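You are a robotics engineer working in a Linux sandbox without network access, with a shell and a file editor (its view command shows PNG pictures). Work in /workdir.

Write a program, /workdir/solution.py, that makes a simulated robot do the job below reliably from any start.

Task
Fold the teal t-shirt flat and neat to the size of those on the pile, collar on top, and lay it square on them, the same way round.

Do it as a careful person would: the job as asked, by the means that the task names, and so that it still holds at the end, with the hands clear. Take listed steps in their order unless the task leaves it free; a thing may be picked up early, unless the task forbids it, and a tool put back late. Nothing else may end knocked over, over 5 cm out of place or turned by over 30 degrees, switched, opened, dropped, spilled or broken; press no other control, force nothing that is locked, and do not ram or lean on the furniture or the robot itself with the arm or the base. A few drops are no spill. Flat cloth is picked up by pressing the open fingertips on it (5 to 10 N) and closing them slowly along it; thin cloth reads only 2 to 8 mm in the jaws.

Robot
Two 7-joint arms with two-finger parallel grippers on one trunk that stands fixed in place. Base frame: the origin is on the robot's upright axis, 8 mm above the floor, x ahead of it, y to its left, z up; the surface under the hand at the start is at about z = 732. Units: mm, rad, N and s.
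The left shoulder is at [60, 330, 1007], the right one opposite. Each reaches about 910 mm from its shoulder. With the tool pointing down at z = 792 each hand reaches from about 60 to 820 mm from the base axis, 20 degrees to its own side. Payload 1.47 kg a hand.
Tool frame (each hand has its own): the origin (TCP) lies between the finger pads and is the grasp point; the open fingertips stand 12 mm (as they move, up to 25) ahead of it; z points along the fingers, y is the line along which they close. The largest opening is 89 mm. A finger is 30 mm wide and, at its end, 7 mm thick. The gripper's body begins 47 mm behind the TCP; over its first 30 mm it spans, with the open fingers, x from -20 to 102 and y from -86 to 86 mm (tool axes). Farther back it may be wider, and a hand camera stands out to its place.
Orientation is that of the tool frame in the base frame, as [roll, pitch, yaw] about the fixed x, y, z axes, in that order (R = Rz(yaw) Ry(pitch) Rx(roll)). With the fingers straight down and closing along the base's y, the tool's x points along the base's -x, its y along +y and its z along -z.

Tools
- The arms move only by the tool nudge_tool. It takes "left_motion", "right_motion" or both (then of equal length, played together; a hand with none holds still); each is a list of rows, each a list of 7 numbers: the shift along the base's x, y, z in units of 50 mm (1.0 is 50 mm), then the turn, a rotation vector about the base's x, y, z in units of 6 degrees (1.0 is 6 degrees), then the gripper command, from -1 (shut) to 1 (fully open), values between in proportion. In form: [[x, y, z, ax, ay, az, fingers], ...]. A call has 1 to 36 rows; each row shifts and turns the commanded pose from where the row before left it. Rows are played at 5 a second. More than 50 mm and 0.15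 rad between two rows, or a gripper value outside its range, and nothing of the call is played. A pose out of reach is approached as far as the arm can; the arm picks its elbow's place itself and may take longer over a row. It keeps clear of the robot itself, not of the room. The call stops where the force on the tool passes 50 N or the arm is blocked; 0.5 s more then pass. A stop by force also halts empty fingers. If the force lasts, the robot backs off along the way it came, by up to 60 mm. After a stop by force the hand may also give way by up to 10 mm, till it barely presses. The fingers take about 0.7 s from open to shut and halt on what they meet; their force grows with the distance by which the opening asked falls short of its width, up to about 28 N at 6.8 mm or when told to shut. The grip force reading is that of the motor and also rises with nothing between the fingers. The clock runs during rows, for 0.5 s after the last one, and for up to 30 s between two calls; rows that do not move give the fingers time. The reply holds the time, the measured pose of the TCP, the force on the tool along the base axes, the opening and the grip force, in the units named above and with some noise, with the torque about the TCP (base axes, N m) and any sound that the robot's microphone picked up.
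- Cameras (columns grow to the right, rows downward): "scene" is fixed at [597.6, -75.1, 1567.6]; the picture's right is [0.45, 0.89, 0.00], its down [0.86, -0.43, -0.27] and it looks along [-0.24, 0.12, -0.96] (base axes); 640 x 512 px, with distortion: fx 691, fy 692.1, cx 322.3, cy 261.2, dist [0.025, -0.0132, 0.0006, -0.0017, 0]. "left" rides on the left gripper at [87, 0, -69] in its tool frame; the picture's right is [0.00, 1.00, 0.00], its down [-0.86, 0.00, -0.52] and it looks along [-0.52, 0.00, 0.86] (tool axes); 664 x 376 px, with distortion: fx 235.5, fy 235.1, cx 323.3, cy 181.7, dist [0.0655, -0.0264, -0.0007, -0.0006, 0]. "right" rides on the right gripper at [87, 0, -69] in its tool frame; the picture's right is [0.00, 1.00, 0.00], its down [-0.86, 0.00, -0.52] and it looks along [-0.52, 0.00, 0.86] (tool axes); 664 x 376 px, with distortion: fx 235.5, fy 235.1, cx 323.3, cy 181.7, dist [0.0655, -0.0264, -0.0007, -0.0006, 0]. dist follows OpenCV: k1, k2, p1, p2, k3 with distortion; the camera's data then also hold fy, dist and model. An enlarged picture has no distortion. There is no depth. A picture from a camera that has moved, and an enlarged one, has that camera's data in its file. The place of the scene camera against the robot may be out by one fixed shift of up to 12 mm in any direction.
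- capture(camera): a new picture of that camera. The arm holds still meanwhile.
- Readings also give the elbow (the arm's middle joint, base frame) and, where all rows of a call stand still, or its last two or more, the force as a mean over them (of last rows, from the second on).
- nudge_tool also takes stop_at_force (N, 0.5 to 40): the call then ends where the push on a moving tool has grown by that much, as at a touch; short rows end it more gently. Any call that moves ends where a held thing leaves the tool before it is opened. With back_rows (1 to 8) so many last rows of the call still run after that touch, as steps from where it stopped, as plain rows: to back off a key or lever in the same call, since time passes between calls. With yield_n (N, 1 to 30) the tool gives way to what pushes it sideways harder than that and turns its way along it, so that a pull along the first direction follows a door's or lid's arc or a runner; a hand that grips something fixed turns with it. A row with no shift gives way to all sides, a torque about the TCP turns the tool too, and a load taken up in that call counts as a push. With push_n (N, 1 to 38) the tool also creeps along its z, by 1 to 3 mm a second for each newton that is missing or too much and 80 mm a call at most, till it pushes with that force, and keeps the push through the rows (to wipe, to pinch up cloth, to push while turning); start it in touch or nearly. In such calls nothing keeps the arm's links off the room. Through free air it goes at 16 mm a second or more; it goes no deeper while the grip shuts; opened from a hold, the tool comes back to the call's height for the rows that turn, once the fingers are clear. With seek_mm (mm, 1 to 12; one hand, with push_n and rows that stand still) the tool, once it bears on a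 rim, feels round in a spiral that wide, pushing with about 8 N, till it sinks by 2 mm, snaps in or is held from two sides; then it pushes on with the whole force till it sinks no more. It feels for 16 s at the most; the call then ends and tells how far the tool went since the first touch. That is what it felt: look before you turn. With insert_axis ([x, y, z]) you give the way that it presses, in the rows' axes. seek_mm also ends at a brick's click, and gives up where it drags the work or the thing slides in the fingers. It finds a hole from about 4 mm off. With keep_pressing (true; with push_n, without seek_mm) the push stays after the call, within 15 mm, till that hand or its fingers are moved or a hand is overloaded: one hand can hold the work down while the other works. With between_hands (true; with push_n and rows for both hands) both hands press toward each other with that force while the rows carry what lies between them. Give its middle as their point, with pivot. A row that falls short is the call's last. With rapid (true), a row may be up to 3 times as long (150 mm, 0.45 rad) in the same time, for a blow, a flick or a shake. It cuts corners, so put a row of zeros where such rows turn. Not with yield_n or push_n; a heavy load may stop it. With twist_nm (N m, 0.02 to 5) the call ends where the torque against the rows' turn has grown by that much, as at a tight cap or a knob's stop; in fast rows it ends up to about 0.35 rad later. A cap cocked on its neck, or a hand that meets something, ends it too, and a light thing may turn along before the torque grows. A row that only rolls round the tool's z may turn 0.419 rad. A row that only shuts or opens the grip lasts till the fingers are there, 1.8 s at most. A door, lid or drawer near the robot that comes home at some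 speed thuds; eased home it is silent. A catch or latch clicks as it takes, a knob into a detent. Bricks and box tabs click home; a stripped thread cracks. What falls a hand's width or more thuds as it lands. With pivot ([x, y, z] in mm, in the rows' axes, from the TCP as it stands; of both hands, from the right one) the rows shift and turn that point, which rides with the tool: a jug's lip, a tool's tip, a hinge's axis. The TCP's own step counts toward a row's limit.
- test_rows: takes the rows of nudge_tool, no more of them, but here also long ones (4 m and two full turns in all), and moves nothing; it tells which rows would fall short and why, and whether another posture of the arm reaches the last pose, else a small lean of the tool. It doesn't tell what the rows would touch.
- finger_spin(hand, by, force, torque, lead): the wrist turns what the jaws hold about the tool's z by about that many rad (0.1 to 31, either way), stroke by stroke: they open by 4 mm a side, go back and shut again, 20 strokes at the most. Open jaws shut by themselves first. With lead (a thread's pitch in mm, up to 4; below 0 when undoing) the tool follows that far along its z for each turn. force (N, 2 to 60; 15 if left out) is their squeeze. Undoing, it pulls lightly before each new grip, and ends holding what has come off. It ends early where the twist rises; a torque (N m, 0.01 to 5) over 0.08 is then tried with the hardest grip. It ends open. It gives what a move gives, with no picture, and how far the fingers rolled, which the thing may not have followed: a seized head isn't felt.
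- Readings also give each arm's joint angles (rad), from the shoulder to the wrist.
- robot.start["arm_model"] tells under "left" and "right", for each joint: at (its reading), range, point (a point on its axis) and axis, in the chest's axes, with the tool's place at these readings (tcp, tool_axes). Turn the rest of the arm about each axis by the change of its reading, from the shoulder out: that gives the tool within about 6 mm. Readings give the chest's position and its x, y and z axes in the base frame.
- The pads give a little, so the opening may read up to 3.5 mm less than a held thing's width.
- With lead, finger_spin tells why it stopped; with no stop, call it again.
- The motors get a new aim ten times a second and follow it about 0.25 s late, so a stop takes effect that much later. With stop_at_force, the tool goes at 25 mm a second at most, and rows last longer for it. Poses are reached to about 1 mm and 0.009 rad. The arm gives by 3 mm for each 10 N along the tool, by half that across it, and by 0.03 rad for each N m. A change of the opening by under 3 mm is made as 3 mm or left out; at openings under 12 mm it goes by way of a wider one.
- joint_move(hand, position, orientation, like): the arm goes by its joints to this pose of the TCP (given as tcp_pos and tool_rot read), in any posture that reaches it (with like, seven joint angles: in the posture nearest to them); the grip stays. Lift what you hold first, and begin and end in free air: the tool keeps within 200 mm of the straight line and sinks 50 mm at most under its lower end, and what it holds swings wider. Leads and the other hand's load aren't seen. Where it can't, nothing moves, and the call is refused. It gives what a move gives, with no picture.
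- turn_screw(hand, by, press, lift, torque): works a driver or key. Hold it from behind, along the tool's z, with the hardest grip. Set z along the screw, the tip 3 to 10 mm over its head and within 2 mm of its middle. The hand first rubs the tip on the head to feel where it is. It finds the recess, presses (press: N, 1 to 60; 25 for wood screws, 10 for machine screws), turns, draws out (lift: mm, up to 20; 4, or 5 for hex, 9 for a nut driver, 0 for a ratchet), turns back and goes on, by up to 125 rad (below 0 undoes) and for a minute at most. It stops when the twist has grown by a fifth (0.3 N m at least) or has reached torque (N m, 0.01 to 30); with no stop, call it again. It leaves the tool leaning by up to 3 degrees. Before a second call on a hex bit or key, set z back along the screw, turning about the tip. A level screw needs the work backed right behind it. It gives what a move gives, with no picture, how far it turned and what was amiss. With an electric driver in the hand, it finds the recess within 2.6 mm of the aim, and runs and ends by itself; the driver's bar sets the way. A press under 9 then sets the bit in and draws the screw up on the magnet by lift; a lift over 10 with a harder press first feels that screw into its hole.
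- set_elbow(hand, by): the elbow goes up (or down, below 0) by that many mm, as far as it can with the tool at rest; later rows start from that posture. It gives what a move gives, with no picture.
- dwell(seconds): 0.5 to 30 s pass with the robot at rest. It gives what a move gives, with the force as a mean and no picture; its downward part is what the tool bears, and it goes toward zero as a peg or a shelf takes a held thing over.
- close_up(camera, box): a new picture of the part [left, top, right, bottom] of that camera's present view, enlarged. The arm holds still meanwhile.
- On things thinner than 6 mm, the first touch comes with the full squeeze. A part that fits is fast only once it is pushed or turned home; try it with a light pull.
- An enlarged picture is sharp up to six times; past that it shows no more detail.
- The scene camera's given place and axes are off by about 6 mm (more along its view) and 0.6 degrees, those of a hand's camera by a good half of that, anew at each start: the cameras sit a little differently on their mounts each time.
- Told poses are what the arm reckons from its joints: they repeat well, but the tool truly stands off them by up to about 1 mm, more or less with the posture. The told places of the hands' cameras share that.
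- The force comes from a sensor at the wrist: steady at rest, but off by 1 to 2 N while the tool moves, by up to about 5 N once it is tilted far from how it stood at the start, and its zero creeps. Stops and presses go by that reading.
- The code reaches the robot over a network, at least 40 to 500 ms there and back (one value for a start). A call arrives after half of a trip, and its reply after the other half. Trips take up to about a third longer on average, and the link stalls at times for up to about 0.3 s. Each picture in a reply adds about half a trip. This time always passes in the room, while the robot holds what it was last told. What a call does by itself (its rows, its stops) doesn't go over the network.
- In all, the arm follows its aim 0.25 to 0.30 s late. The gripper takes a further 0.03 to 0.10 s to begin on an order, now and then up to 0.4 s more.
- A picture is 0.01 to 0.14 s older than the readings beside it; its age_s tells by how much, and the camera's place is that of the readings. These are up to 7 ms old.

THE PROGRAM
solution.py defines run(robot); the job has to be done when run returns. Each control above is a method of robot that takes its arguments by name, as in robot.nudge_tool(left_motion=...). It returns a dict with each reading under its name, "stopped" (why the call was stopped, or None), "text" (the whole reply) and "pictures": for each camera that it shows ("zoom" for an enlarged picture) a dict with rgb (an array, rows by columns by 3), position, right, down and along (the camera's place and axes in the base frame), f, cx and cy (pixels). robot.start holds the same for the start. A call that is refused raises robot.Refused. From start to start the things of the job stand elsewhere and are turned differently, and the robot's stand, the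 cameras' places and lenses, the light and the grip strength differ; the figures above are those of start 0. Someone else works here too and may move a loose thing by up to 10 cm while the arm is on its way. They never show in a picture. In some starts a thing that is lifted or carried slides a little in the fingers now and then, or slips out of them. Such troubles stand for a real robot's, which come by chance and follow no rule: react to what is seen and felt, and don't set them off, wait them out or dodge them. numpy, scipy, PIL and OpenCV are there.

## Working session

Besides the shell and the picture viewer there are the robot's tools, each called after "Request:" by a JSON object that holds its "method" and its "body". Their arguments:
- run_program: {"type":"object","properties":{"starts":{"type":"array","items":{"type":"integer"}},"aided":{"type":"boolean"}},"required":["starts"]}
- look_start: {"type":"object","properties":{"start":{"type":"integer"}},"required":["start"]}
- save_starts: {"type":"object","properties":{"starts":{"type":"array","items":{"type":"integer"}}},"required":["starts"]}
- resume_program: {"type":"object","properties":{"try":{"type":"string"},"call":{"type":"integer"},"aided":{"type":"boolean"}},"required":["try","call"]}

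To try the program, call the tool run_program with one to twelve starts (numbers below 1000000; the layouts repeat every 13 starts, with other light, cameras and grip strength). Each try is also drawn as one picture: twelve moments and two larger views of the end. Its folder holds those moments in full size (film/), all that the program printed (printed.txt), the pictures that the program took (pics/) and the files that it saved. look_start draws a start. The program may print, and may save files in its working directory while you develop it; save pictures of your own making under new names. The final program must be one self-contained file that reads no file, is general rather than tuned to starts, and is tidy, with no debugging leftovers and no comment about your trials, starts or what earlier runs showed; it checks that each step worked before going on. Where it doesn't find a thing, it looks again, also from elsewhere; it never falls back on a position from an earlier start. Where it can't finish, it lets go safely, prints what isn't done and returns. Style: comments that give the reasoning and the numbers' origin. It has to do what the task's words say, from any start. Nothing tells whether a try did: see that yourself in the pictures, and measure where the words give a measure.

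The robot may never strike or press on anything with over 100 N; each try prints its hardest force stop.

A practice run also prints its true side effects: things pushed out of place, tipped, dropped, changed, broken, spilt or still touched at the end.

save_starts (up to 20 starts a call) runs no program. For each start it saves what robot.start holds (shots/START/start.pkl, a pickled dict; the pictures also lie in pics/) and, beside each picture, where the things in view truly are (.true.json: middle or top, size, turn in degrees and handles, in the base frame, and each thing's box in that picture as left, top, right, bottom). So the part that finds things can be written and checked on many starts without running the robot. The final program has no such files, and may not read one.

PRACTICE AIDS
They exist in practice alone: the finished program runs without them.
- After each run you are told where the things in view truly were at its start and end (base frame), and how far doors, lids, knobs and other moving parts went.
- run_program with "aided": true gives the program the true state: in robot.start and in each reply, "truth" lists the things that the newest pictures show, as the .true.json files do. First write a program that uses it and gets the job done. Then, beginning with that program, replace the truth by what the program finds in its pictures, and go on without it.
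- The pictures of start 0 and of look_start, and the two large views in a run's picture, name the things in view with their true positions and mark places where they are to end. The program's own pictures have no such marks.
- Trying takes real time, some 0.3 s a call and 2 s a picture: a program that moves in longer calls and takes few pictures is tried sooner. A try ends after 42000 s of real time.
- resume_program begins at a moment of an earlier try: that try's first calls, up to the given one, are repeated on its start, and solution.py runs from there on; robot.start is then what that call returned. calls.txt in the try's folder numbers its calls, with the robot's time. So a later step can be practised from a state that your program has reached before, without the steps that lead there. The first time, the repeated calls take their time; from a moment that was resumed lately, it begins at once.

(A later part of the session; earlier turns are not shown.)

```bash
cd /workdir && cat src/00_head.py src/05_dbg.py src/50_job.py
```

```text
import contextlib
import functools
import itertools
import re

import cv2
import numpy as np
from scipy import ndimage, optimize
from scipy.spatial import cKDTree
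from scipy.spatial.transform import Rotation

HANDS = ("left", "right")
OTHER = {"left": "right", "right": "left"}
UP = np.array([0.0, 0.0, 1.0])


class Setback(Exception):
    """A step did not work; the shirt can be taken up again from where it lies."""


class OutOfReach(Setback):
    """A step cannot be done in the way asked; nothing has moved."""


class GiveUp(Exception):
    """The job cannot be finished."""


# ------------------------------------------------------------------ geometry

def norm(v):
    return np.linalg.norm(v, axis=-1)


def unit(v):
    return np.asarray(v, float) / max(norm(v), 1e-9)


def direction(angle):
    return np.stack([np.cos(angle), np.sin(angle)], -1)


def bearing(v):
    v = np.asarray(v)
    return np.arctan2(v[..., 1], v[..., 0])


def wrap(angle):
    return (angle + np.pi) % (2 * np.pi) - np.pi


def leftward(v):
    """v turned by a quarter turn, anticlockwise as seen from above."""
    v = np.asarray(v)
    return np.stack([-v[..., 1], v[..., 0]], -1)


def turn(axis, angle):
    return Rotation.from_rotvec(np.asarray(axis, float) * angle).as_matrix()


def turn_between(start, end):
    return Rotation.from_matrix(end @ start.T).as_rotvec()


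def swing(towards, angle):
    """The turn that swings downward-pointing fingertips towards a level direction."""
    return turn([towards[1], -towards[0], 0.0], angle)


def tool(heading, lean=0.0):
    """Fingers down, camera side towards heading, tips swung that way by lean."""
    return swing(direction(heading), lean) @ turn(UP, heading) @ np.diag([1.0, -1.0, -1.0])


import time as _time, pickle as _pickle
_T0 = _time.time()
_DBG = dict(n=0, calls=0, sim=0.0, truth=None)
def log(*a):
    with open('log.txt', 'a') as f:
        with np.printoptions(precision=2, suppress=True, linewidth=200):
            print(f"[{_time.time()-_T0:5.0f} {_DBG['sim']:5.1f} c{_DBG['calls']}]", *[np.round(np.clip(x, -9999, 9999)).astype(int).tolist() if isinstance(x, np.ndarray) and x.size and np.abs(x).max() > 20 else (round(float(x), 2) if isinstance(x, (float, np.floating)) else x) for x in a], file=f)
def note(reply):
    _DBG['calls'] += 1
    _DBG['sim'] = reply.get('time', _DBG['sim'])
    for t in reply.get('truth') or []:
        if 'teal' in t['name']: _DBG['truth'] = t
        if 'orange' in t['name']: _DBG['pile'] = t
def dump(name, obj):
    _pickle.dump(obj, open(name + '.pkl', 'wb'))
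def show(name, top, rgb, lines=(), points=()):
    im = np.ascontiguousarray(rgb[..., ::-1]).copy()
    for l in lines:
        cv2.polylines(im, [np.round(top.pixel(np.asarray(l)[..., :2])).astype(np.int32)], True, (0, 255, 255), 1)
    for p in points:
        cv2.circle(im, tuple(int(v) for v in np.round(top.pixel(np.asarray(p)[:2]))), 4, (255, 0, 255), 1)
    t = _DBG['truth']
    if t:
        for p, c in zip(t['own_corners'] + [t['neck']], [(0, 0, 255), (0, 0, 255), (255, 0, 0), (255, 0, 0), (255, 255, 255)]):
            cv2.circle(im, tuple(int(v) for v in np.round(top.pixel(np.array(p[:2])))), 2, c, -1)
        log('truth', name, {k: v for k, v in t.items() if k not in ('name', 'box')})
    _DBG['n'] += 1
    cv2.imwrite(f"v{_DBG['n']:02d}_{name}.jpg", im.transpose(1, 0, 2)[::-1, ::-1], [cv2.IMWRITE_JPEG_QUALITY, 92])


VARIANTS = {}
def record(job, sight, picture, hand, height):
    name = _DBG.get('name', 'heap')
    log('look', name, sight.area, sight.print_area, sight.whole)
    show(name, sight.top, sight.rgb, [], []); dump(f"s{_DBG['n']:02d}", dict(mask=np.packbits(sight.mask), origin=sight.top.origin, truth=_DBG['truth'], z=job.z, name=name, print_area=sight.print_area, call=_DBG['calls'] + 1,
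        table=job.table_edge, pile=(job.pile.origin, job.pile.angle), pile_height=job.pile_height, hands=job.hands, where=job.where, shirt=_DBG.get('shirt')))
    px = project(picture, np.c_[sight.edge, np.full(len(sight.edge), job.z + height)]); px = px[px[:, 0] > -5000]
    lo, hi = np.maximum(px.min(0) - 16, 0), np.minimum(px.max(0) + 16, (663, 375))
    cv2.imwrite(f"z{_DBG['n']:02d}_{name}.jpg", job.arms.picture(hand, [int(v) for v in (*lo, *hi)])['rgb'][..., ::-1])
def side_view(job, hand):
    target = job.at(job.pile.origin, 50)
    job.arms.go([({hand: job.arms.viewpoint(hand, job.at(job.pile.place((200, 110)), 290), target)}, BRISK)])
    p = job.arms.picture(hand); c = project(p, target[None])[0]; r = 150 * p['f'] / norm(target - p['position'])
    cv2.imwrite(f"z{_DBG['n']:02d}_xside.jpg", job.arms.picture(hand, [int(v) for v in (max(c[0]-1.3*r, 0), max(c[1]-r, 0), min(c[0]+1.3*r, 663), min(c[1]+r, 375))])['rgb'][..., ::-1])
    job.arms.go([(job.viewpoints(job.pile.origin, hand), BRISK)])


def spy(job, name, step):
    hand = OTHER[list(step)[0]]
    if hand not in job.hands: return
    target = list(step.values())[0].point - 40 * UP
    eye = job.at((min(target[0], 520) - 150, target[1] + 380), 330)
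    job.arms.go([({hand: job.arms.viewpoint(hand, eye, target)}, BRISK)])
    p = job.arms.picture(hand); c = project(p, target[None])[0]; r = 150 * p['f'] / norm(target - p['position'])
    cv2.imwrite(f"z{_DBG['n']:02d}_x{name}.jpg", job.arms.picture(hand, [int(v) for v in (max(c[0]-1.3*r, 0), max(c[1]-r, 0), min(c[0]+1.3*r, 663), min(c[1]+r, 375))])['rgb'][..., ::-1])


# -------------------------------------------------------------------- the job

V = dict(u=165, sbite=18, hemu=88, cuffu=(88, 86), cend=16, top=130, hbite=26, hend=16, short=26, rounds=9, stroke=30, over=12, slack=10, cu=52, grow=6, rake=0.25, low=8, open=44, margin=35, tries=1, back=1.06, sag=50, behind=25, one=False, obite=40, ov=-8, drag=((215, 40), (150, 45), (100, 55), (45, 58), (10, 38), (-8, 18), (-8, 8)), dpace=25, du=-2, steady=1.3, half1=None, cuffv=(295, 345), solo=None, redo=False, mess=None) #D


class Lay:
    """Where cloth is trailed out: its held edge ends at origin, and it runs off from there along `along`."""

    def __init__(self, origin, line, side):
        # line points from the right hand to the left; the cloth lies to its left (side 1) or right (-1).
        self.origin, self.line, self.side = origin, line, side
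        self.along = direction(line + side * np.pi / 2)

    def place(self, left, back):
        return self.origin + np.multiply.outer(back, self.along) + np.multiply.outer(left, direction(self.line))


class Job(Bench):

    # Spreading the shirt out

    def folding_effort(self, spot):
        """How hard it is to fold a flat shirt whose own point (u, v) lies at spot(u, v)."""
        cost = 0.5 * self.effort(spot(65, 400), spot(-65, 400)) + 0.2 * self.effort(spot(65, 30), spot(-65, 30))
        for hem, cuff in ((spot(side * HEM[0], 35), spot(side * 225, 310)) for side in (1, -1)):
            cost += 0.3 * np.minimum(self.effort(hem, cuff), 150 + self.effort(hem) + self.effort(cuff))
            cost += 3 * np.maximum(60 - self.plan.read(self.off_pile, cuff), 0) + np.maximum(30 - self.plan.read(self.on_table, cuff), 0)
        return cost

    def places_to_lay(self, shape, span, sides, later):
        """Where cloth of this shape can be laid, best first. later(lay) is the cost of the next steps there."""
        arms = self.arms
        depth = shape[:, 1].max()
        cover = traced(shape, 45)
        cover = np.vstack([cover, (cover + cover.mean(0)) / 2])
        places = self.plan.xy[::3, ::3].reshape(-1, 2)
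        places = places[(self.room(places) > -15) & (self.effort(places) < 200)]
        found = []
        for line, side in itertools.product(np.radians(np.arange(20, 161, 10)), sides):
            lay = Lay(places, line, side)
            under = Lay(places[:, None], line, side).place(*cover.T)
            cost = later(lay) + 3 * np.maximum(55 - self.plan.read(self.off_pile, under).min(1), 0)
            cost += np.maximum(45 - self.plan.read(self.on_table, under).min(1), 0) ** 2 / 25
            ends, starts = ([lay.place(left, back) for left in (span / 2, -span / 2)] for back in (0, 0.95 * depth + 25))
            for hand, end, start in zip(HANDS, ends, starts):
                cost += 0.5 * arms.lean_needed(hand, end, self.z) + 0.1 * arms.lean_needed(hand, start, self.z + depth)
                cost += np.abs(norm(end - arms.shoulder[hand][:2]) - 520) / 100
            cost += 200 * np.maximum(0.35 - self.abreast(*starts), 0) + 60 * (1 - self.abreast(*ends))
            found.append((cost.min(), Lay(places[np.argmin(cost)], line, side)))
        found.sort(key=lambda option: option[0])
        log('lays', [(int(c), int(np.degrees(l.line)), int(l.side)) for c, l in found[:5]]) #D
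        return [lay for cost, lay in found[:6] if cost < 600]

    def spread(self, spots, depth, lays, give, heap=False, back=0.95):
        """Lifts the shirt by two spots (the left hand's first), pulls them apart by up to `give`, and trails it out."""
        arms = self.arms
        if not all(spots):
            raise OutOfReach("the hands cannot get to the cloth there")
        left, right = (grips[0].place for grips in spots)
        span, middle, first = norm(left - right), (left + right) / 2, np.pi / 2 + wrap(bearing(left - right) - np.pi / 2)
        top, run = depth + 30, back * depth

        def step(grip, centre, line, span, height):
            place = centre + (span if grip.hand == "left" else -span) / 2 * direction(line)
            return place, height, self.twisted(grip, place, line - first)

        def over(grip, back, span, height):
            return step(grip, lay.place(0, back), lay.line, span, height)

        def trail(grip, span):
            # The last step goes back a little, or what hangs ahead of the fingers would be tucked under.
            return [over(grip, back, span, height) for back, height in
                    ((run, depth), (run - 0.37 * depth, 0.52 * depth), (run - 0.95 * depth + 65, 50), (-V['over'], 35), (0, 7))]

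        def route(_, grip):
            start = lay.place(0, run)
            return [(grip.place, 25, STRAIGHT)] + [
                step(grip, middle + (start - middle) * share, first + (lay.line - first) * share, span - 8, top * share ** 0.6)
                for share in (0.33, 0.66, 1)] + trail(grip, span)[1::2]

        for lay in lays:
            try:
                grips, steps = self.choose(spots, route, tests=4)
                break
            except OutOfReach:
                continue
        else:
            raise OutOfReach("there is no place in reach to lay the shirt")
        log('lay', lay.origin, np.degrees(lay.line), lay.along, span) #D

        def poses(*both):
            return {hand: self.held(grip, *mine) for (hand, grip), mine in zip(grips.items(), both)}

        self.pinch(grips, steps, heap)
        self.go([(steps[0], 30)] + [(lifted, 60) for lifted in steps[1:4]])
        self.check_hold(HANDS)
        # 2.5 N pulls the edge straight. The hands run on a little, and a pinch lets go at about 6 N.
        arms.go([(poses(*(over(grip, run, min(span + give, 520), top) for grip in grips.values())), 4)],
                stop_at_force=2.5)
        self.check_hold(HANDS)
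        span = norm(np.subtract(*(arms.aim[hand].point + arms.aim[hand].rot @ grips[hand].spot for hand in HANDS))) - V['slack']
        log('span', span) #D
        path = [(poses(*both), CARRY) for both in zip(*(trail(grip, span) for grip in grips.values()))]
        self.where = lay.place(0, depth / 2)
        self.go(path + self.release(path[-1][0], [-lay.along] * 2, 22))
        return lay.along

    def face_down(self, sight, left, right):
        """The sides of the line between two held places on which the shirt may be laid, to come face down."""
        side = leftward(unit(left - right)) @ (sight.centre - left)
        if abs(side) < 90:  # it is still a heap
            return 1, -1
        return [-np.sign(side) if sight.print_area > 500 else np.sign(side)]

    def by_corners(self, sight, corners, heap):
        spots = []
        for hand, corner in zip(HANDS, corners):
            inward = sight.inward(corner)
            spots.append(self.grips(corner + 16 * inward, leftward(inward), 50, 1.35, sweep=False, hands=[hand])
                         if heap else self.edge_grips(corner, inward, 30, 1.0, hands=[hand]))
        # Held wide, as by its sleeves, a shirt hangs less deep than by its hem.
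        span, depth = (380, 370) if heap else (450, 350) if norm(corners[0] - corners[1]) > 350 else (270, NECK[1])
        shape = OUTLINE if span == 270 else np.array([(-1, 0), (1, 0), (0.8, 1), (-0.8, 1)]) * (span / 2 + 30, depth - 20)

        # It is taken by its other end next, so the end that is held now may lie right at the table's edge.
        lays = self.places_to_lay(np.maximum(shape - (0, 20), (-999, 30 if span == 270 else 0)), span, self.face_down(sight, *corners),
                                  lambda lay: 0.7 * self.effort(lay.place(150, depth - 50), lay.place(-150, depth - 50)))
        return self.spread(spots, depth, lays, 260, heap=True)

    def corner_pairs(self, sight, trailing):
        """Pairs of corners to take a shapeless shirt by, best first.

        What hung lowest, and now trails, is the shirt's other end, so taking its two corners soon leads to the hem."""
        way = np.zeros(2) if trailing is None else trailing
        pairs = sorted(itertools.combinations([tip for tip, _ in sight.tips()], 2),
                       key=lambda pair: -norm(pair[0] - pair[1]) - sum(pair) @ way)
        if trailing is not None:
            pairs.insert(0, [sight.edge[np.argmax(sight.edge @ (way + side * leftward(way)))] for side in (0.8, -0.8)])
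        return [(a, b) for a, b in pairs if norm(a - b) > 120][:6]

    def by_shoulders(self, sight, shoulders, neck):
        """Hung by its shoulders, the shirt loses its twists and its sleeves fall out."""
        span = norm(shoulders[0] - shoulders[1])
        depth = np.interp(span / 2, (NECK[0], CUFF_TOP[0]), (NECK[1], CUFF_TOP[1])) + 10
        shape = (0, depth - 15) - np.clip(OUTLINE, (-HEM[0], 0), (HEM[0], NECK[1]))
        spots = [self.edge_grips(place, unit(neck.place((0, -330)) - place), V['sbite'], 1.0, hands=[hand])
                 for hand, place in zip(HANDS, shoulders)]
        lays = self.places_to_lay(shape, span, self.face_down(sight, *shoulders),
                                  lambda lay: self.folding_effort(lambda u, v: lay.place(u, depth - 15 - v)))
        return self.spread(spots, depth, lays, 70, back=V['back'])

    def drag(self, sight, corner, stages):
        """Takes the shirt with one hand by a corner, carries that through (place, height) stages and lets it go."""
        inward = sight.inward(corner)
        grips, steps = self.choose(
            [self.grips(corner + 22 * inward, leftward(inward), 50, 1.35, sweep=False)],
            lambda _, grip: [(place, height, STRAIGHT) for place, height in [(grip.place, 30)] + stages])
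< truncated lines 290-337 >
...lds.
                if (hung and miss < 2.8 + 0.7 * hung and sight.print_area < 300
                        and effort < 450 and self.room(shirt.place(BODY_TRACE)).min() > -15):
                    return sight, shirt
                trailing = -neck.along
                if hung < 4:
                    ways.append((self.by_shoulders, sight.beside(neck, V['u']), neck))
            ways += [(self.by_corners, pair, trailing is None) for pair in self.corner_pairs(sight, trailing)]
            if ways and trailing is not None:
                ways.insert(1, (self.bring, ways[0][1], trailing))
            if V['mess'] is not None: ways = [] #D
            try:
                step, trailing = self.open_out(sight, ways)
                hung = {self.by_shoulders: hung + 1, self.bring: hung}.get(step, 0)
            except Setback as setback:
                log('setback', setback) #D
                self.let_go()
                trailing = None
        self.look() #D
        raise GiveUp("the shirt would not lie flat")

    # Folding

    def fold(self, spots, creases, way, top, end, tilt, stroke, attempt, draw=0.0):
        """Carries spots along `way`, each to its mirror image in its crease, and strokes them down there.

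        With draw, the whole shirt is first pulled that far the other way."""
        def route(number, grip):
            radius = (creases[number] - grip.place) @ way
            height = top or 15 + 0.5 * radius
            steps = [(grip.place + (2 * radius * share - draw) * way, rise * height + (1 - rise) * end[number] * (share > 0.5),
                      swing(-way, tilt * min(1, 1.5 * share)))
                     for share, rise in ((0.03, 0.3), (0.15, 0.7), (0.35, 1), (0.65, 1), (0.85, 0.7), (0.97, 0.3), (1, 0))]
            return [(grip.place - back * way, 20, STRAIGHT) for back in (0, draw) if draw] + steps

        grips, steps = self.choose(spots, route)
        self.pinch(grips, steps, deeper=0.5 * attempt, least=1.4)  # two layers read 2 mm; a single one slips out
        self.go([(step, 35) for step in steps])
        self.go(self.release(steps[-1], [way] * 2, stroke))

    @staticmethod
    def as_strip(shirt, touched, folded, sight):
        """Checks that the shirt lies flat with these sides folded in; returns the sight of it and its frame."""
        unmoved = np.all([side * BODY_TRACE[:, 0] < 70 for side in touched], 0)
        creases = [(side * V['hemu'], v) for side in folded for v in range(10, 400, 20)]
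        shirt, miss = fit_outline(sight.edge, np.vstack([BODY_TRACE[unmoved], *creases]),
                                  [shirt, Frame(sight.centre - 210 * shirt.along, shirt.angle)])
        own = shirt.own(sight.edge)
        log('widths', miss, np.ptp(own[:, 1]), np.array([[sight.reach(shirt, (s, 0), v - 10, v + 10) for v in (15, 100, 200, 300, 385)] for s in (1, -1)])) #D
        if miss > 6.5 or abs(np.ptp(own[:, 1]) - NECK[1]) > 22:
            raise Setback("the shirt no longer lies flat")
        for side in touched:
            narrowest = min(sight.reach(shirt, (side, 0), v - 10, v + 10) for v in (100, 200, 300, 385))
            if narrowest < 72 or side in folded and np.max(side * own[:, 0]) > WIDTH / 2 + 12:
                raise Setback("a side is not folded as it should be")
        return sight, shirt

    def fold_side(self, side, sight, shirt, attempt):
        """Folds in what still sticks out on one side: by cuff and hem at once, or else by the first of them."""
        out = side * shirt.across
        own = shirt.own(sight.edge)
        cuff = np.clip(own[np.argmax(side * own[:, 0] * (own[:, 1] > 230)), 1] - 10, *V['cuffv'])
        hem = 45 + 8 * attempt

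        def part(v):
            u, end = (V['hemu'], 7) if v == hem else (V['cuffu'][side < 0], 9 if side > 0 else V['cend'])
            edge = sight.edge_along(shirt.place((0, v)), out)
            edge = edge - max(12 - self.plan.read(self.on_table, edge), 0) * out  # what overhangs cannot be pinched
            log('side', shirt.own(edge).round()) #D
            if side * shirt.own(edge)[0] < u + 30:
                raise OutOfReach("nothing sticks out there")
            return self.edge_grips(edge, -out, 18 + 3 * attempt), shirt.place((side * u, 0)), end

        for marks in [(cuff, hem)] * (attempt < 3) + [(cuff,), (CUFF_LOW[1] + 25,), (hem,)]:
            with contextlib.suppress(OutOfReach):
                spots, creases, ends = zip(*map(part, marks))
                return self.fold(spots, creases, -out, None, ends, 0.5, 15, attempt)
        raise OutOfReach("the hands cannot fold the side in as it lies")

    def fold_in_half(self, sight, shirt, attempt):
        # The strip's own middle line, from its two ends.
        ends = [shirt.place(((sight.reach(shirt, (1, 0), v - 30, v + 30) - sight.reach(shirt, (-1, 0), v - 30, v + 30)) / 2, v))
                for v in (60, 350)]
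        strip = Frame(sight.edge_along(ends[0], -shirt.along), bearing(ends[1] - ends[0]))
        neck = sight.reach(strip, (0, 1), -70, 70)
        edges = [sight.edge_along(strip.place((side * (sight.reach(strip, (side, 0), 360, 390) - 19), 350)), strip.along)
                 for side in (1, -1)]
        beyond = NECK[1] - CORNER[1] + V['short']
        crease = strip.place((0, (neck - beyond) / 2))
        draw = min(range(0, 161, 40), key=lambda draw: draw / 5 + self.effort(*strip.place([(72, draw - 50), (-72, draw - 50)])) ** 2 / 200)
        log('half', neck, draw, [strip.own(e).round() for e in edges]) #D
        self.where = strip.place((0, 80 + draw))
        spots = [self.edge_grips(edge, -strip.along, V['hbite'] + 3 * attempt, 1.15) for edge in edges]
        for pull in (draw, draw / 2, draw + 40, 0):
            with contextlib.suppress(OutOfReach):
                return self.fold(spots, [crease] * 2, -strip.along, V['top'], [V['hend']] * 2, 0, 28, attempt, pull)
        raise OutOfReach("the hands cannot fold the shirt in half where it lies")

    @staticmethod
    def as_packet(angle, sight):
        """Checks that the shirt is folded to the pile's size, print up; returns the sight of it and its frame."""
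        packet, miss = fit_outline(sight.edge, traced(FOLDED, 5), [Frame(sight.centre, angle)])
        size = np.ptp(packet.own(sight.edge), axis=0)
        log('size', size, miss, sight.print_area, sight.area / size.prod()) #D
        if sight.area < 0.85 * size.prod() or np.abs(size - (WIDTH, LENGTH)).max() > 24 or sight.print_area < 1000:
            raise Setback("the folded shirt is not the size and shape of the others")
        return sight, packet

    # Putting it on the pile

    def carry(self, sight, packet, attempt):
        """Peels the folded shirt up by both sides, lets it hang and rolls it down onto the pile, fold first."""
        fold, collar = -sight.reach(packet, (0, -1), -60, 60), sight.reach(packet, (0, 1), -70, 70)
        drop = 412 - (collar - fold) - V['margin']
        edges = [sight.edge_along(packet.place((0, fold + drop)), side * packet.across) for side in (1, -1)]
        packet = Frame(packet.place((packet.own(np.mean(edges, 0))[0], fold)), packet.angle)
        goal = Frame(self.pile.place((V['du'], (fold - collar) / 2 + 2)), self.pile.angle)
        twist, half, top = wrap(goal.angle - packet.angle), norm(edges[0] - edges[1]) / 2, self.pile_height
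        log('packet', collar - fold, 2 * half, np.degrees(twist)) #D

        def route(_, grip):
            u = packet.own(grip.place)[0]
            u += np.sign(u) * V['grow']
            steps = [(packet.place((u, drop * np.cos(a) + 25 * np.sin(a))), grip.z - self.z + 10 + drop * np.sin(a), STRAIGHT) for a in (0.15, 0.6, 1.1)]
            for share in (0, 0.33, 0.66, 1):
                frame = Frame(packet.place((0, 20)) * (1 - share) + goal.place((0, -V['behind'])) * share, packet.angle + twist * share)
                steps.append((frame.place((u, 0)), drop + top + 35, turn(UP, twist * share)))
            return steps + [(goal.place((u, drop * np.cos(a) - V['behind'] * np.sin(a))), top + V['low'] + (drop - V['sag']) * np.sin(a), turn(UP, twist))
                            for a in (1.57, 1.1, 0.7, 0.35, 0.12, 0)]

        for apart in range(2 * V['cu'] - 12 * min(attempt, 1), 120, 6):
            with contextlib.suppress(OutOfReach):
                grips, steps = self.choose([self.edge_grips(edge, -side * packet.across, half - apart / 2, 0.4, rake=V['rake'])
                                            for side, edge in zip((1, -1), edges)], route, steady=V['steady'])
                break
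        else:
            raise OutOfReach("the two hands cannot carry the shirt to the pile")
        # All the layers keep the jaws over 6 mm apart. With under 5, the lower half is loose and would fall open.
        self.pinch(grips, steps, layers=3, deeper=0.5 * attempt, least=5.6 if attempt < 2 else 4)
        self.go([(step, 35) for step in steps[:7]])
        self.check_hold(grips)
        if attempt < 2 and self.pile_moved(self.arms.picture(self.nearer(goal.origin)), 12):
            self.go([(step, 30) for step in steps[5::-1]] + self.release(steps[0], [packet.across, -packet.across], V['stroke'], V['open']))
            self.measure_pile()
            raise Setback("the pile has been moved")
        self.go([(step, 30) for step in steps[7:]])
        self.where = self.pile.origin
        self.go(self.release(steps[-1], [goal.across, -goal.across], V['stroke'], V['open']))

    def beside_pile(self, sight):
        return self.pile.place((np.sign(self.pile.own(sight.centre)[0]) * (WIDTH + 90), -10))

    def draw_onto_pile(self, sight, packet, attempt):
        """With one hand: takes the side next to the pile by its middle, and draws the shirt up over the pile's edge."""
        side = -np.sign(self.pile.own(sight.centre)[0])
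        beside = self.beside_pile(sight)
        if not self.ground(sight.centre) and norm(sight.centre - beside) > 30:
            self.slide(sight, beside, wrap(self.pile.angle - packet.angle))
            sight, packet = self.as_packet(self.pile.angle, self.look(8))
        own = packet.own(sight.edge)
        packet = Frame(packet.place((own.min(0) + own.max(0)) / 2), packet.angle)
        edge = sight.edge_along(packet.place((0, V['ov'])), side * packet.across)
        twist, way = turn(UP, wrap(self.pile.angle - packet.angle)), -side * self.pile.own(packet.origin)[0]

        def route(_, grip):
            u, v = packet.own(grip.place)
            return [(grip.place, grip.z - self.z + 20, STRAIGHT)] + [
                (self.pile.place((u - side * back, v)), self.pile_height + height, twist) for back, height in V['drag'] if back < way]

        grips, steps = self.choose([self.edge_grips(edge, -side * packet.across, V['obite'], 0.3, rake=V['rake'])], route)
        self.pinch(grips, steps, layers=3, deeper=0.5 * attempt, least=4)
        self.go([(step, V['dpace']) for step in steps])
        self.where = self.pile.origin
        self.go(self.release(steps[-1], [side * self.pile.across], V['stroke'], V['open']))

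    def stack(self, sight, packet, attempt):
        try:
            if V['one']: raise OutOfReach #D
            self.carry(sight, packet, attempt)
        except OutOfReach:
            self.draw_onto_pile(sight, packet, attempt)
        _DBG['name'] = 'placed' #D

    def as_stacked(self, sight):
        """Checks that the shirt lies on the pile, square and still folded."""
        if not self.ground(sight.centre):
            raise Setback("the shirt is not on the pile")
        own = self.pile.own(sight.edge)
        log('placed', own.min(0), own.max(0), sight.area / np.ptp(own, axis=0).prod()) #D
        side_view(self, self.nearer(self.pile.origin)) #D
        if V['redo']: V.update(redo=False, rounds=1); raise Setback('test') #D
        self.as_packet(self.pile.angle, sight)
        beyond = np.array([own.max(0), -own.min(0)]) - (WIDTH / 2, LENGTH / 2)
        if beyond.max() > 16 or beyond.min() < -20:
            raise Setback("the shirt does not lie square on the pile")

    # The whole job

    def insist(self, step, seen, before, after):
        """Does a step and returns what after() makes of the sight. If it failed, it is tried again as long
        as before() finds the shirt as it was."""
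        for attempt in range(4):
            try:
                step(*seen, attempt)
            except OutOfReach:
                raise
            except Setback as setback:
                log('setback', setback); _DBG['name'] = 'again' #D
                self.let_go()
            sight = self.look(8)
            try:
                return after(sight)
            except Setback as setback:
                log('setback', setback) #D
                trouble = setback
            try:
                seen = before(sight)
            except Setback:
                break
        raise trouble

    def turn_round(self, sight, packet):
        # Turned, its corners sweep 145 mm. The arms work best together straight ahead of the trunk.
        both = all(norm(self.pile.origin - shoulder[:2]) < 960 for shoulder in self.arms.shoulder.values())
        goal = self.free_place(sight.centre if both else self.beside_pile(sight), 160, lambda places: both * norm(places - (540, -30)) ** 2 / 100)
        self.slide(sight, goal, wrap(self.pile.angle - packet.angle))

    def fold_and_stack(self):
        partial = functools.partial
        sight, shirt = self.flatten()
        _DBG['shirt'] = (shirt.origin.tolist(), float(shirt.angle)) #D
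        for *folded, side in ((1,), (1, -1)):
            touched = partial(self.as_strip, shirt, folded + [side])
            _DBG['name'] = f'side{side}' #D
            sight, shirt = self.insist(partial(self.fold_side, side), (sight, shirt),
                                       partial(touched, folded), partial(touched, folded + [side]))
        _DBG['name'] = 'half' #D
        sight, packet = self.insist(self.fold_in_half, (sight, shirt),
                                    partial(self.as_strip, shirt, (1, -1), (1, -1)), partial(self.as_packet, shirt.angle + np.pi))
        self.turn_round(sight, packet)
        self.measure_pile()
        seen = self.as_packet(self.pile.angle, self.look(8))
        _DBG['name'] = 'placed' #D
        self.insist(self.stack, seen, partial(self.as_packet, self.pile.angle), self.as_stacked)


def run(robot):
    V.update(VARIANTS.get(round(10 * robot.start['pictures']['scene']['position'][0]), {})); log('variant', V) #D
    job = Job(robot)
    try:
        job.survey()
        for _ in range(V['tries']):
            try:
                return job.fold_and_stack()
            except Setback as setback:
                log('restart', setback); _DBG['name'] = 'restart' #D
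                trouble = setback
                job.let_go()
    except (Setback, GiveUp) as reason:
        import traceback; log(traceback.format_exc()) #D
        trouble = reason
        job.let_go()
    print("Not done:", trouble)
```

```bash
cd /workdir && sed -n 150,215p src/50_job.py
```

```text
        return self.spread(spots, depth, lays, 70, back=V['back'])

    def drag(self, sight, corner, stages):
        """Takes the shirt with one hand by a corner, carries that through (place, height) stages and lets it go."""
        inward = sight.inward(corner)
        grips, steps = self.choose(
            [self.grips(corner + 22 * inward, leftward(inward), 50, 1.35, sweep=False)],
            lambda _, grip: [(place, height, STRAIGHT) for place, height in [(grip.place, 30)] + stages])
        self.pinch(grips, steps, heap=True)
        self.where = (stages[-2][0] + stages[-1][0]) / 2 if len(stages) > 2 else sight.centre
        self.go([(step, CARRY) for step in steps] + self.release(steps[-1], [-inward], 0))

    def bring(self, sight, pair, trailing):
        """Drags the one of two corners that its hand hardly gets to into that hand's reach."""
        hand, corner = max(zip(HANDS, pair), key=lambda option: self.strain(*option))
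        goal = self.free_place(corner, 45, lambda places: 6 * self.strain(hand, places))
        log('bring', hand, corner, goal) #D
        if self.strain(hand, corner) < 30 or not 30 < norm(goal - corner) < 260:
            raise OutOfReach("dragging a corner would not help")
        self.drag(sight, corner, [(goal, 30), (goal, 8)])
        return trailing

    def fetch(self, sight):
        """Lifts the shirt with one hand, by whatever corner it reaches, and trails it out between the two hands."""
        far = OTHER[self.nearer(sight.centre)] if len(self.hands) == 2 else self.hands[0]
        start = self.free_place(sight.centre, 90, lambda places: 3 * self.strain(far, places)
                                + np.abs(norm(places - self.arms.shoulder[far][:2]) - 550) * 2)
        end = self.free_place(sight.centre, 130, lambda places: 5 * np.abs(norm(places - start) - 260)
                              + 3 * self.effort(*[places, 0 * places + start][:len(self.hands)]))
        log('fetch', start, end) #D
        for corner in sorted((tip for tip, _ in sight.tips()), key=self.effort) + [sight.edge[0]]:
            if V['mess'] is not None: corner = sight.centre + V['mess']; V['mess'] = None; end = start #D
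            with contextlib.suppress(OutOfReach):
                return self.drag(sight, corner, [(sight.centre, 520), (start, 520), (start, 400), (end, 30)])
        raise GiveUp("the hands cannot get to the shirt")

    def open_out(self, sight, ways):
        """Spreads the shirt in the first of these ways that is in reach; returns that way and where the shirt trails."""
        for step, pair, more in ways:
            _DBG['name'] = step.__name__.replace('by_', ''); log('by', _DBG['name']) #D
            with contextlib.suppress(OutOfReach):
                return step, step(sight, pair if self.hands_for(*pair) == HANDS else pair[::-1], more)
        _DBG['name'] = 'fetch'; log('by fetch') #D
        return self.fetch, self.fetch(sight)

    def flatten(self):
        """Gets the shirt flat and face down where it can be folded; returns the sight of it and its frame."""
        trailing, hung = None, 0
        for _ in range(V['rounds']):
            sight, ways = self.look(), []
            if neck := sight.neck():
                shirt, miss = fit_outline(sight.edge, BODY_TRACE, [Frame(neck.place((0, -NECK[1])), neck.angle)])
                effort = self.folding_effort(lambda u, v: shirt.place((u, v)))
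                log('flat?', miss, min(sight.reach(shirt, (side, 0), 200, 380) for side in (1, -1)), effort, sight.area, self.room(shirt.place(BODY_TRACE)).min()) #D
                # A flat body misses its outline by 2 to 3 mm, one with a tucked corner by 4. What hanging does not cure
                # is put up with in the end. A curled sleeve does no harm, as it ends up inside the folds.
                if (hung and miss < 2.8 + 0.7 * hung and sight.print_area < 300
                        and effort < 450 and self.room(shirt.place(BODY_TRACE)).min() > -15):
                    return sight, shirt
                trailing = -neck.along
                if hung < 4:
                    ways.append((self.by_shoulders, sight.beside(neck, V['u']), neck))
            ways += [(self.by_corners, pair, trailing is None) for pair in self.corner_pairs(sight, trailing)]
            if ways and trailing is not None:
                ways.insert(1, (self.bring, ways[0][1], trailing))
            if V['mess'] is not None: ways = [] #D
```

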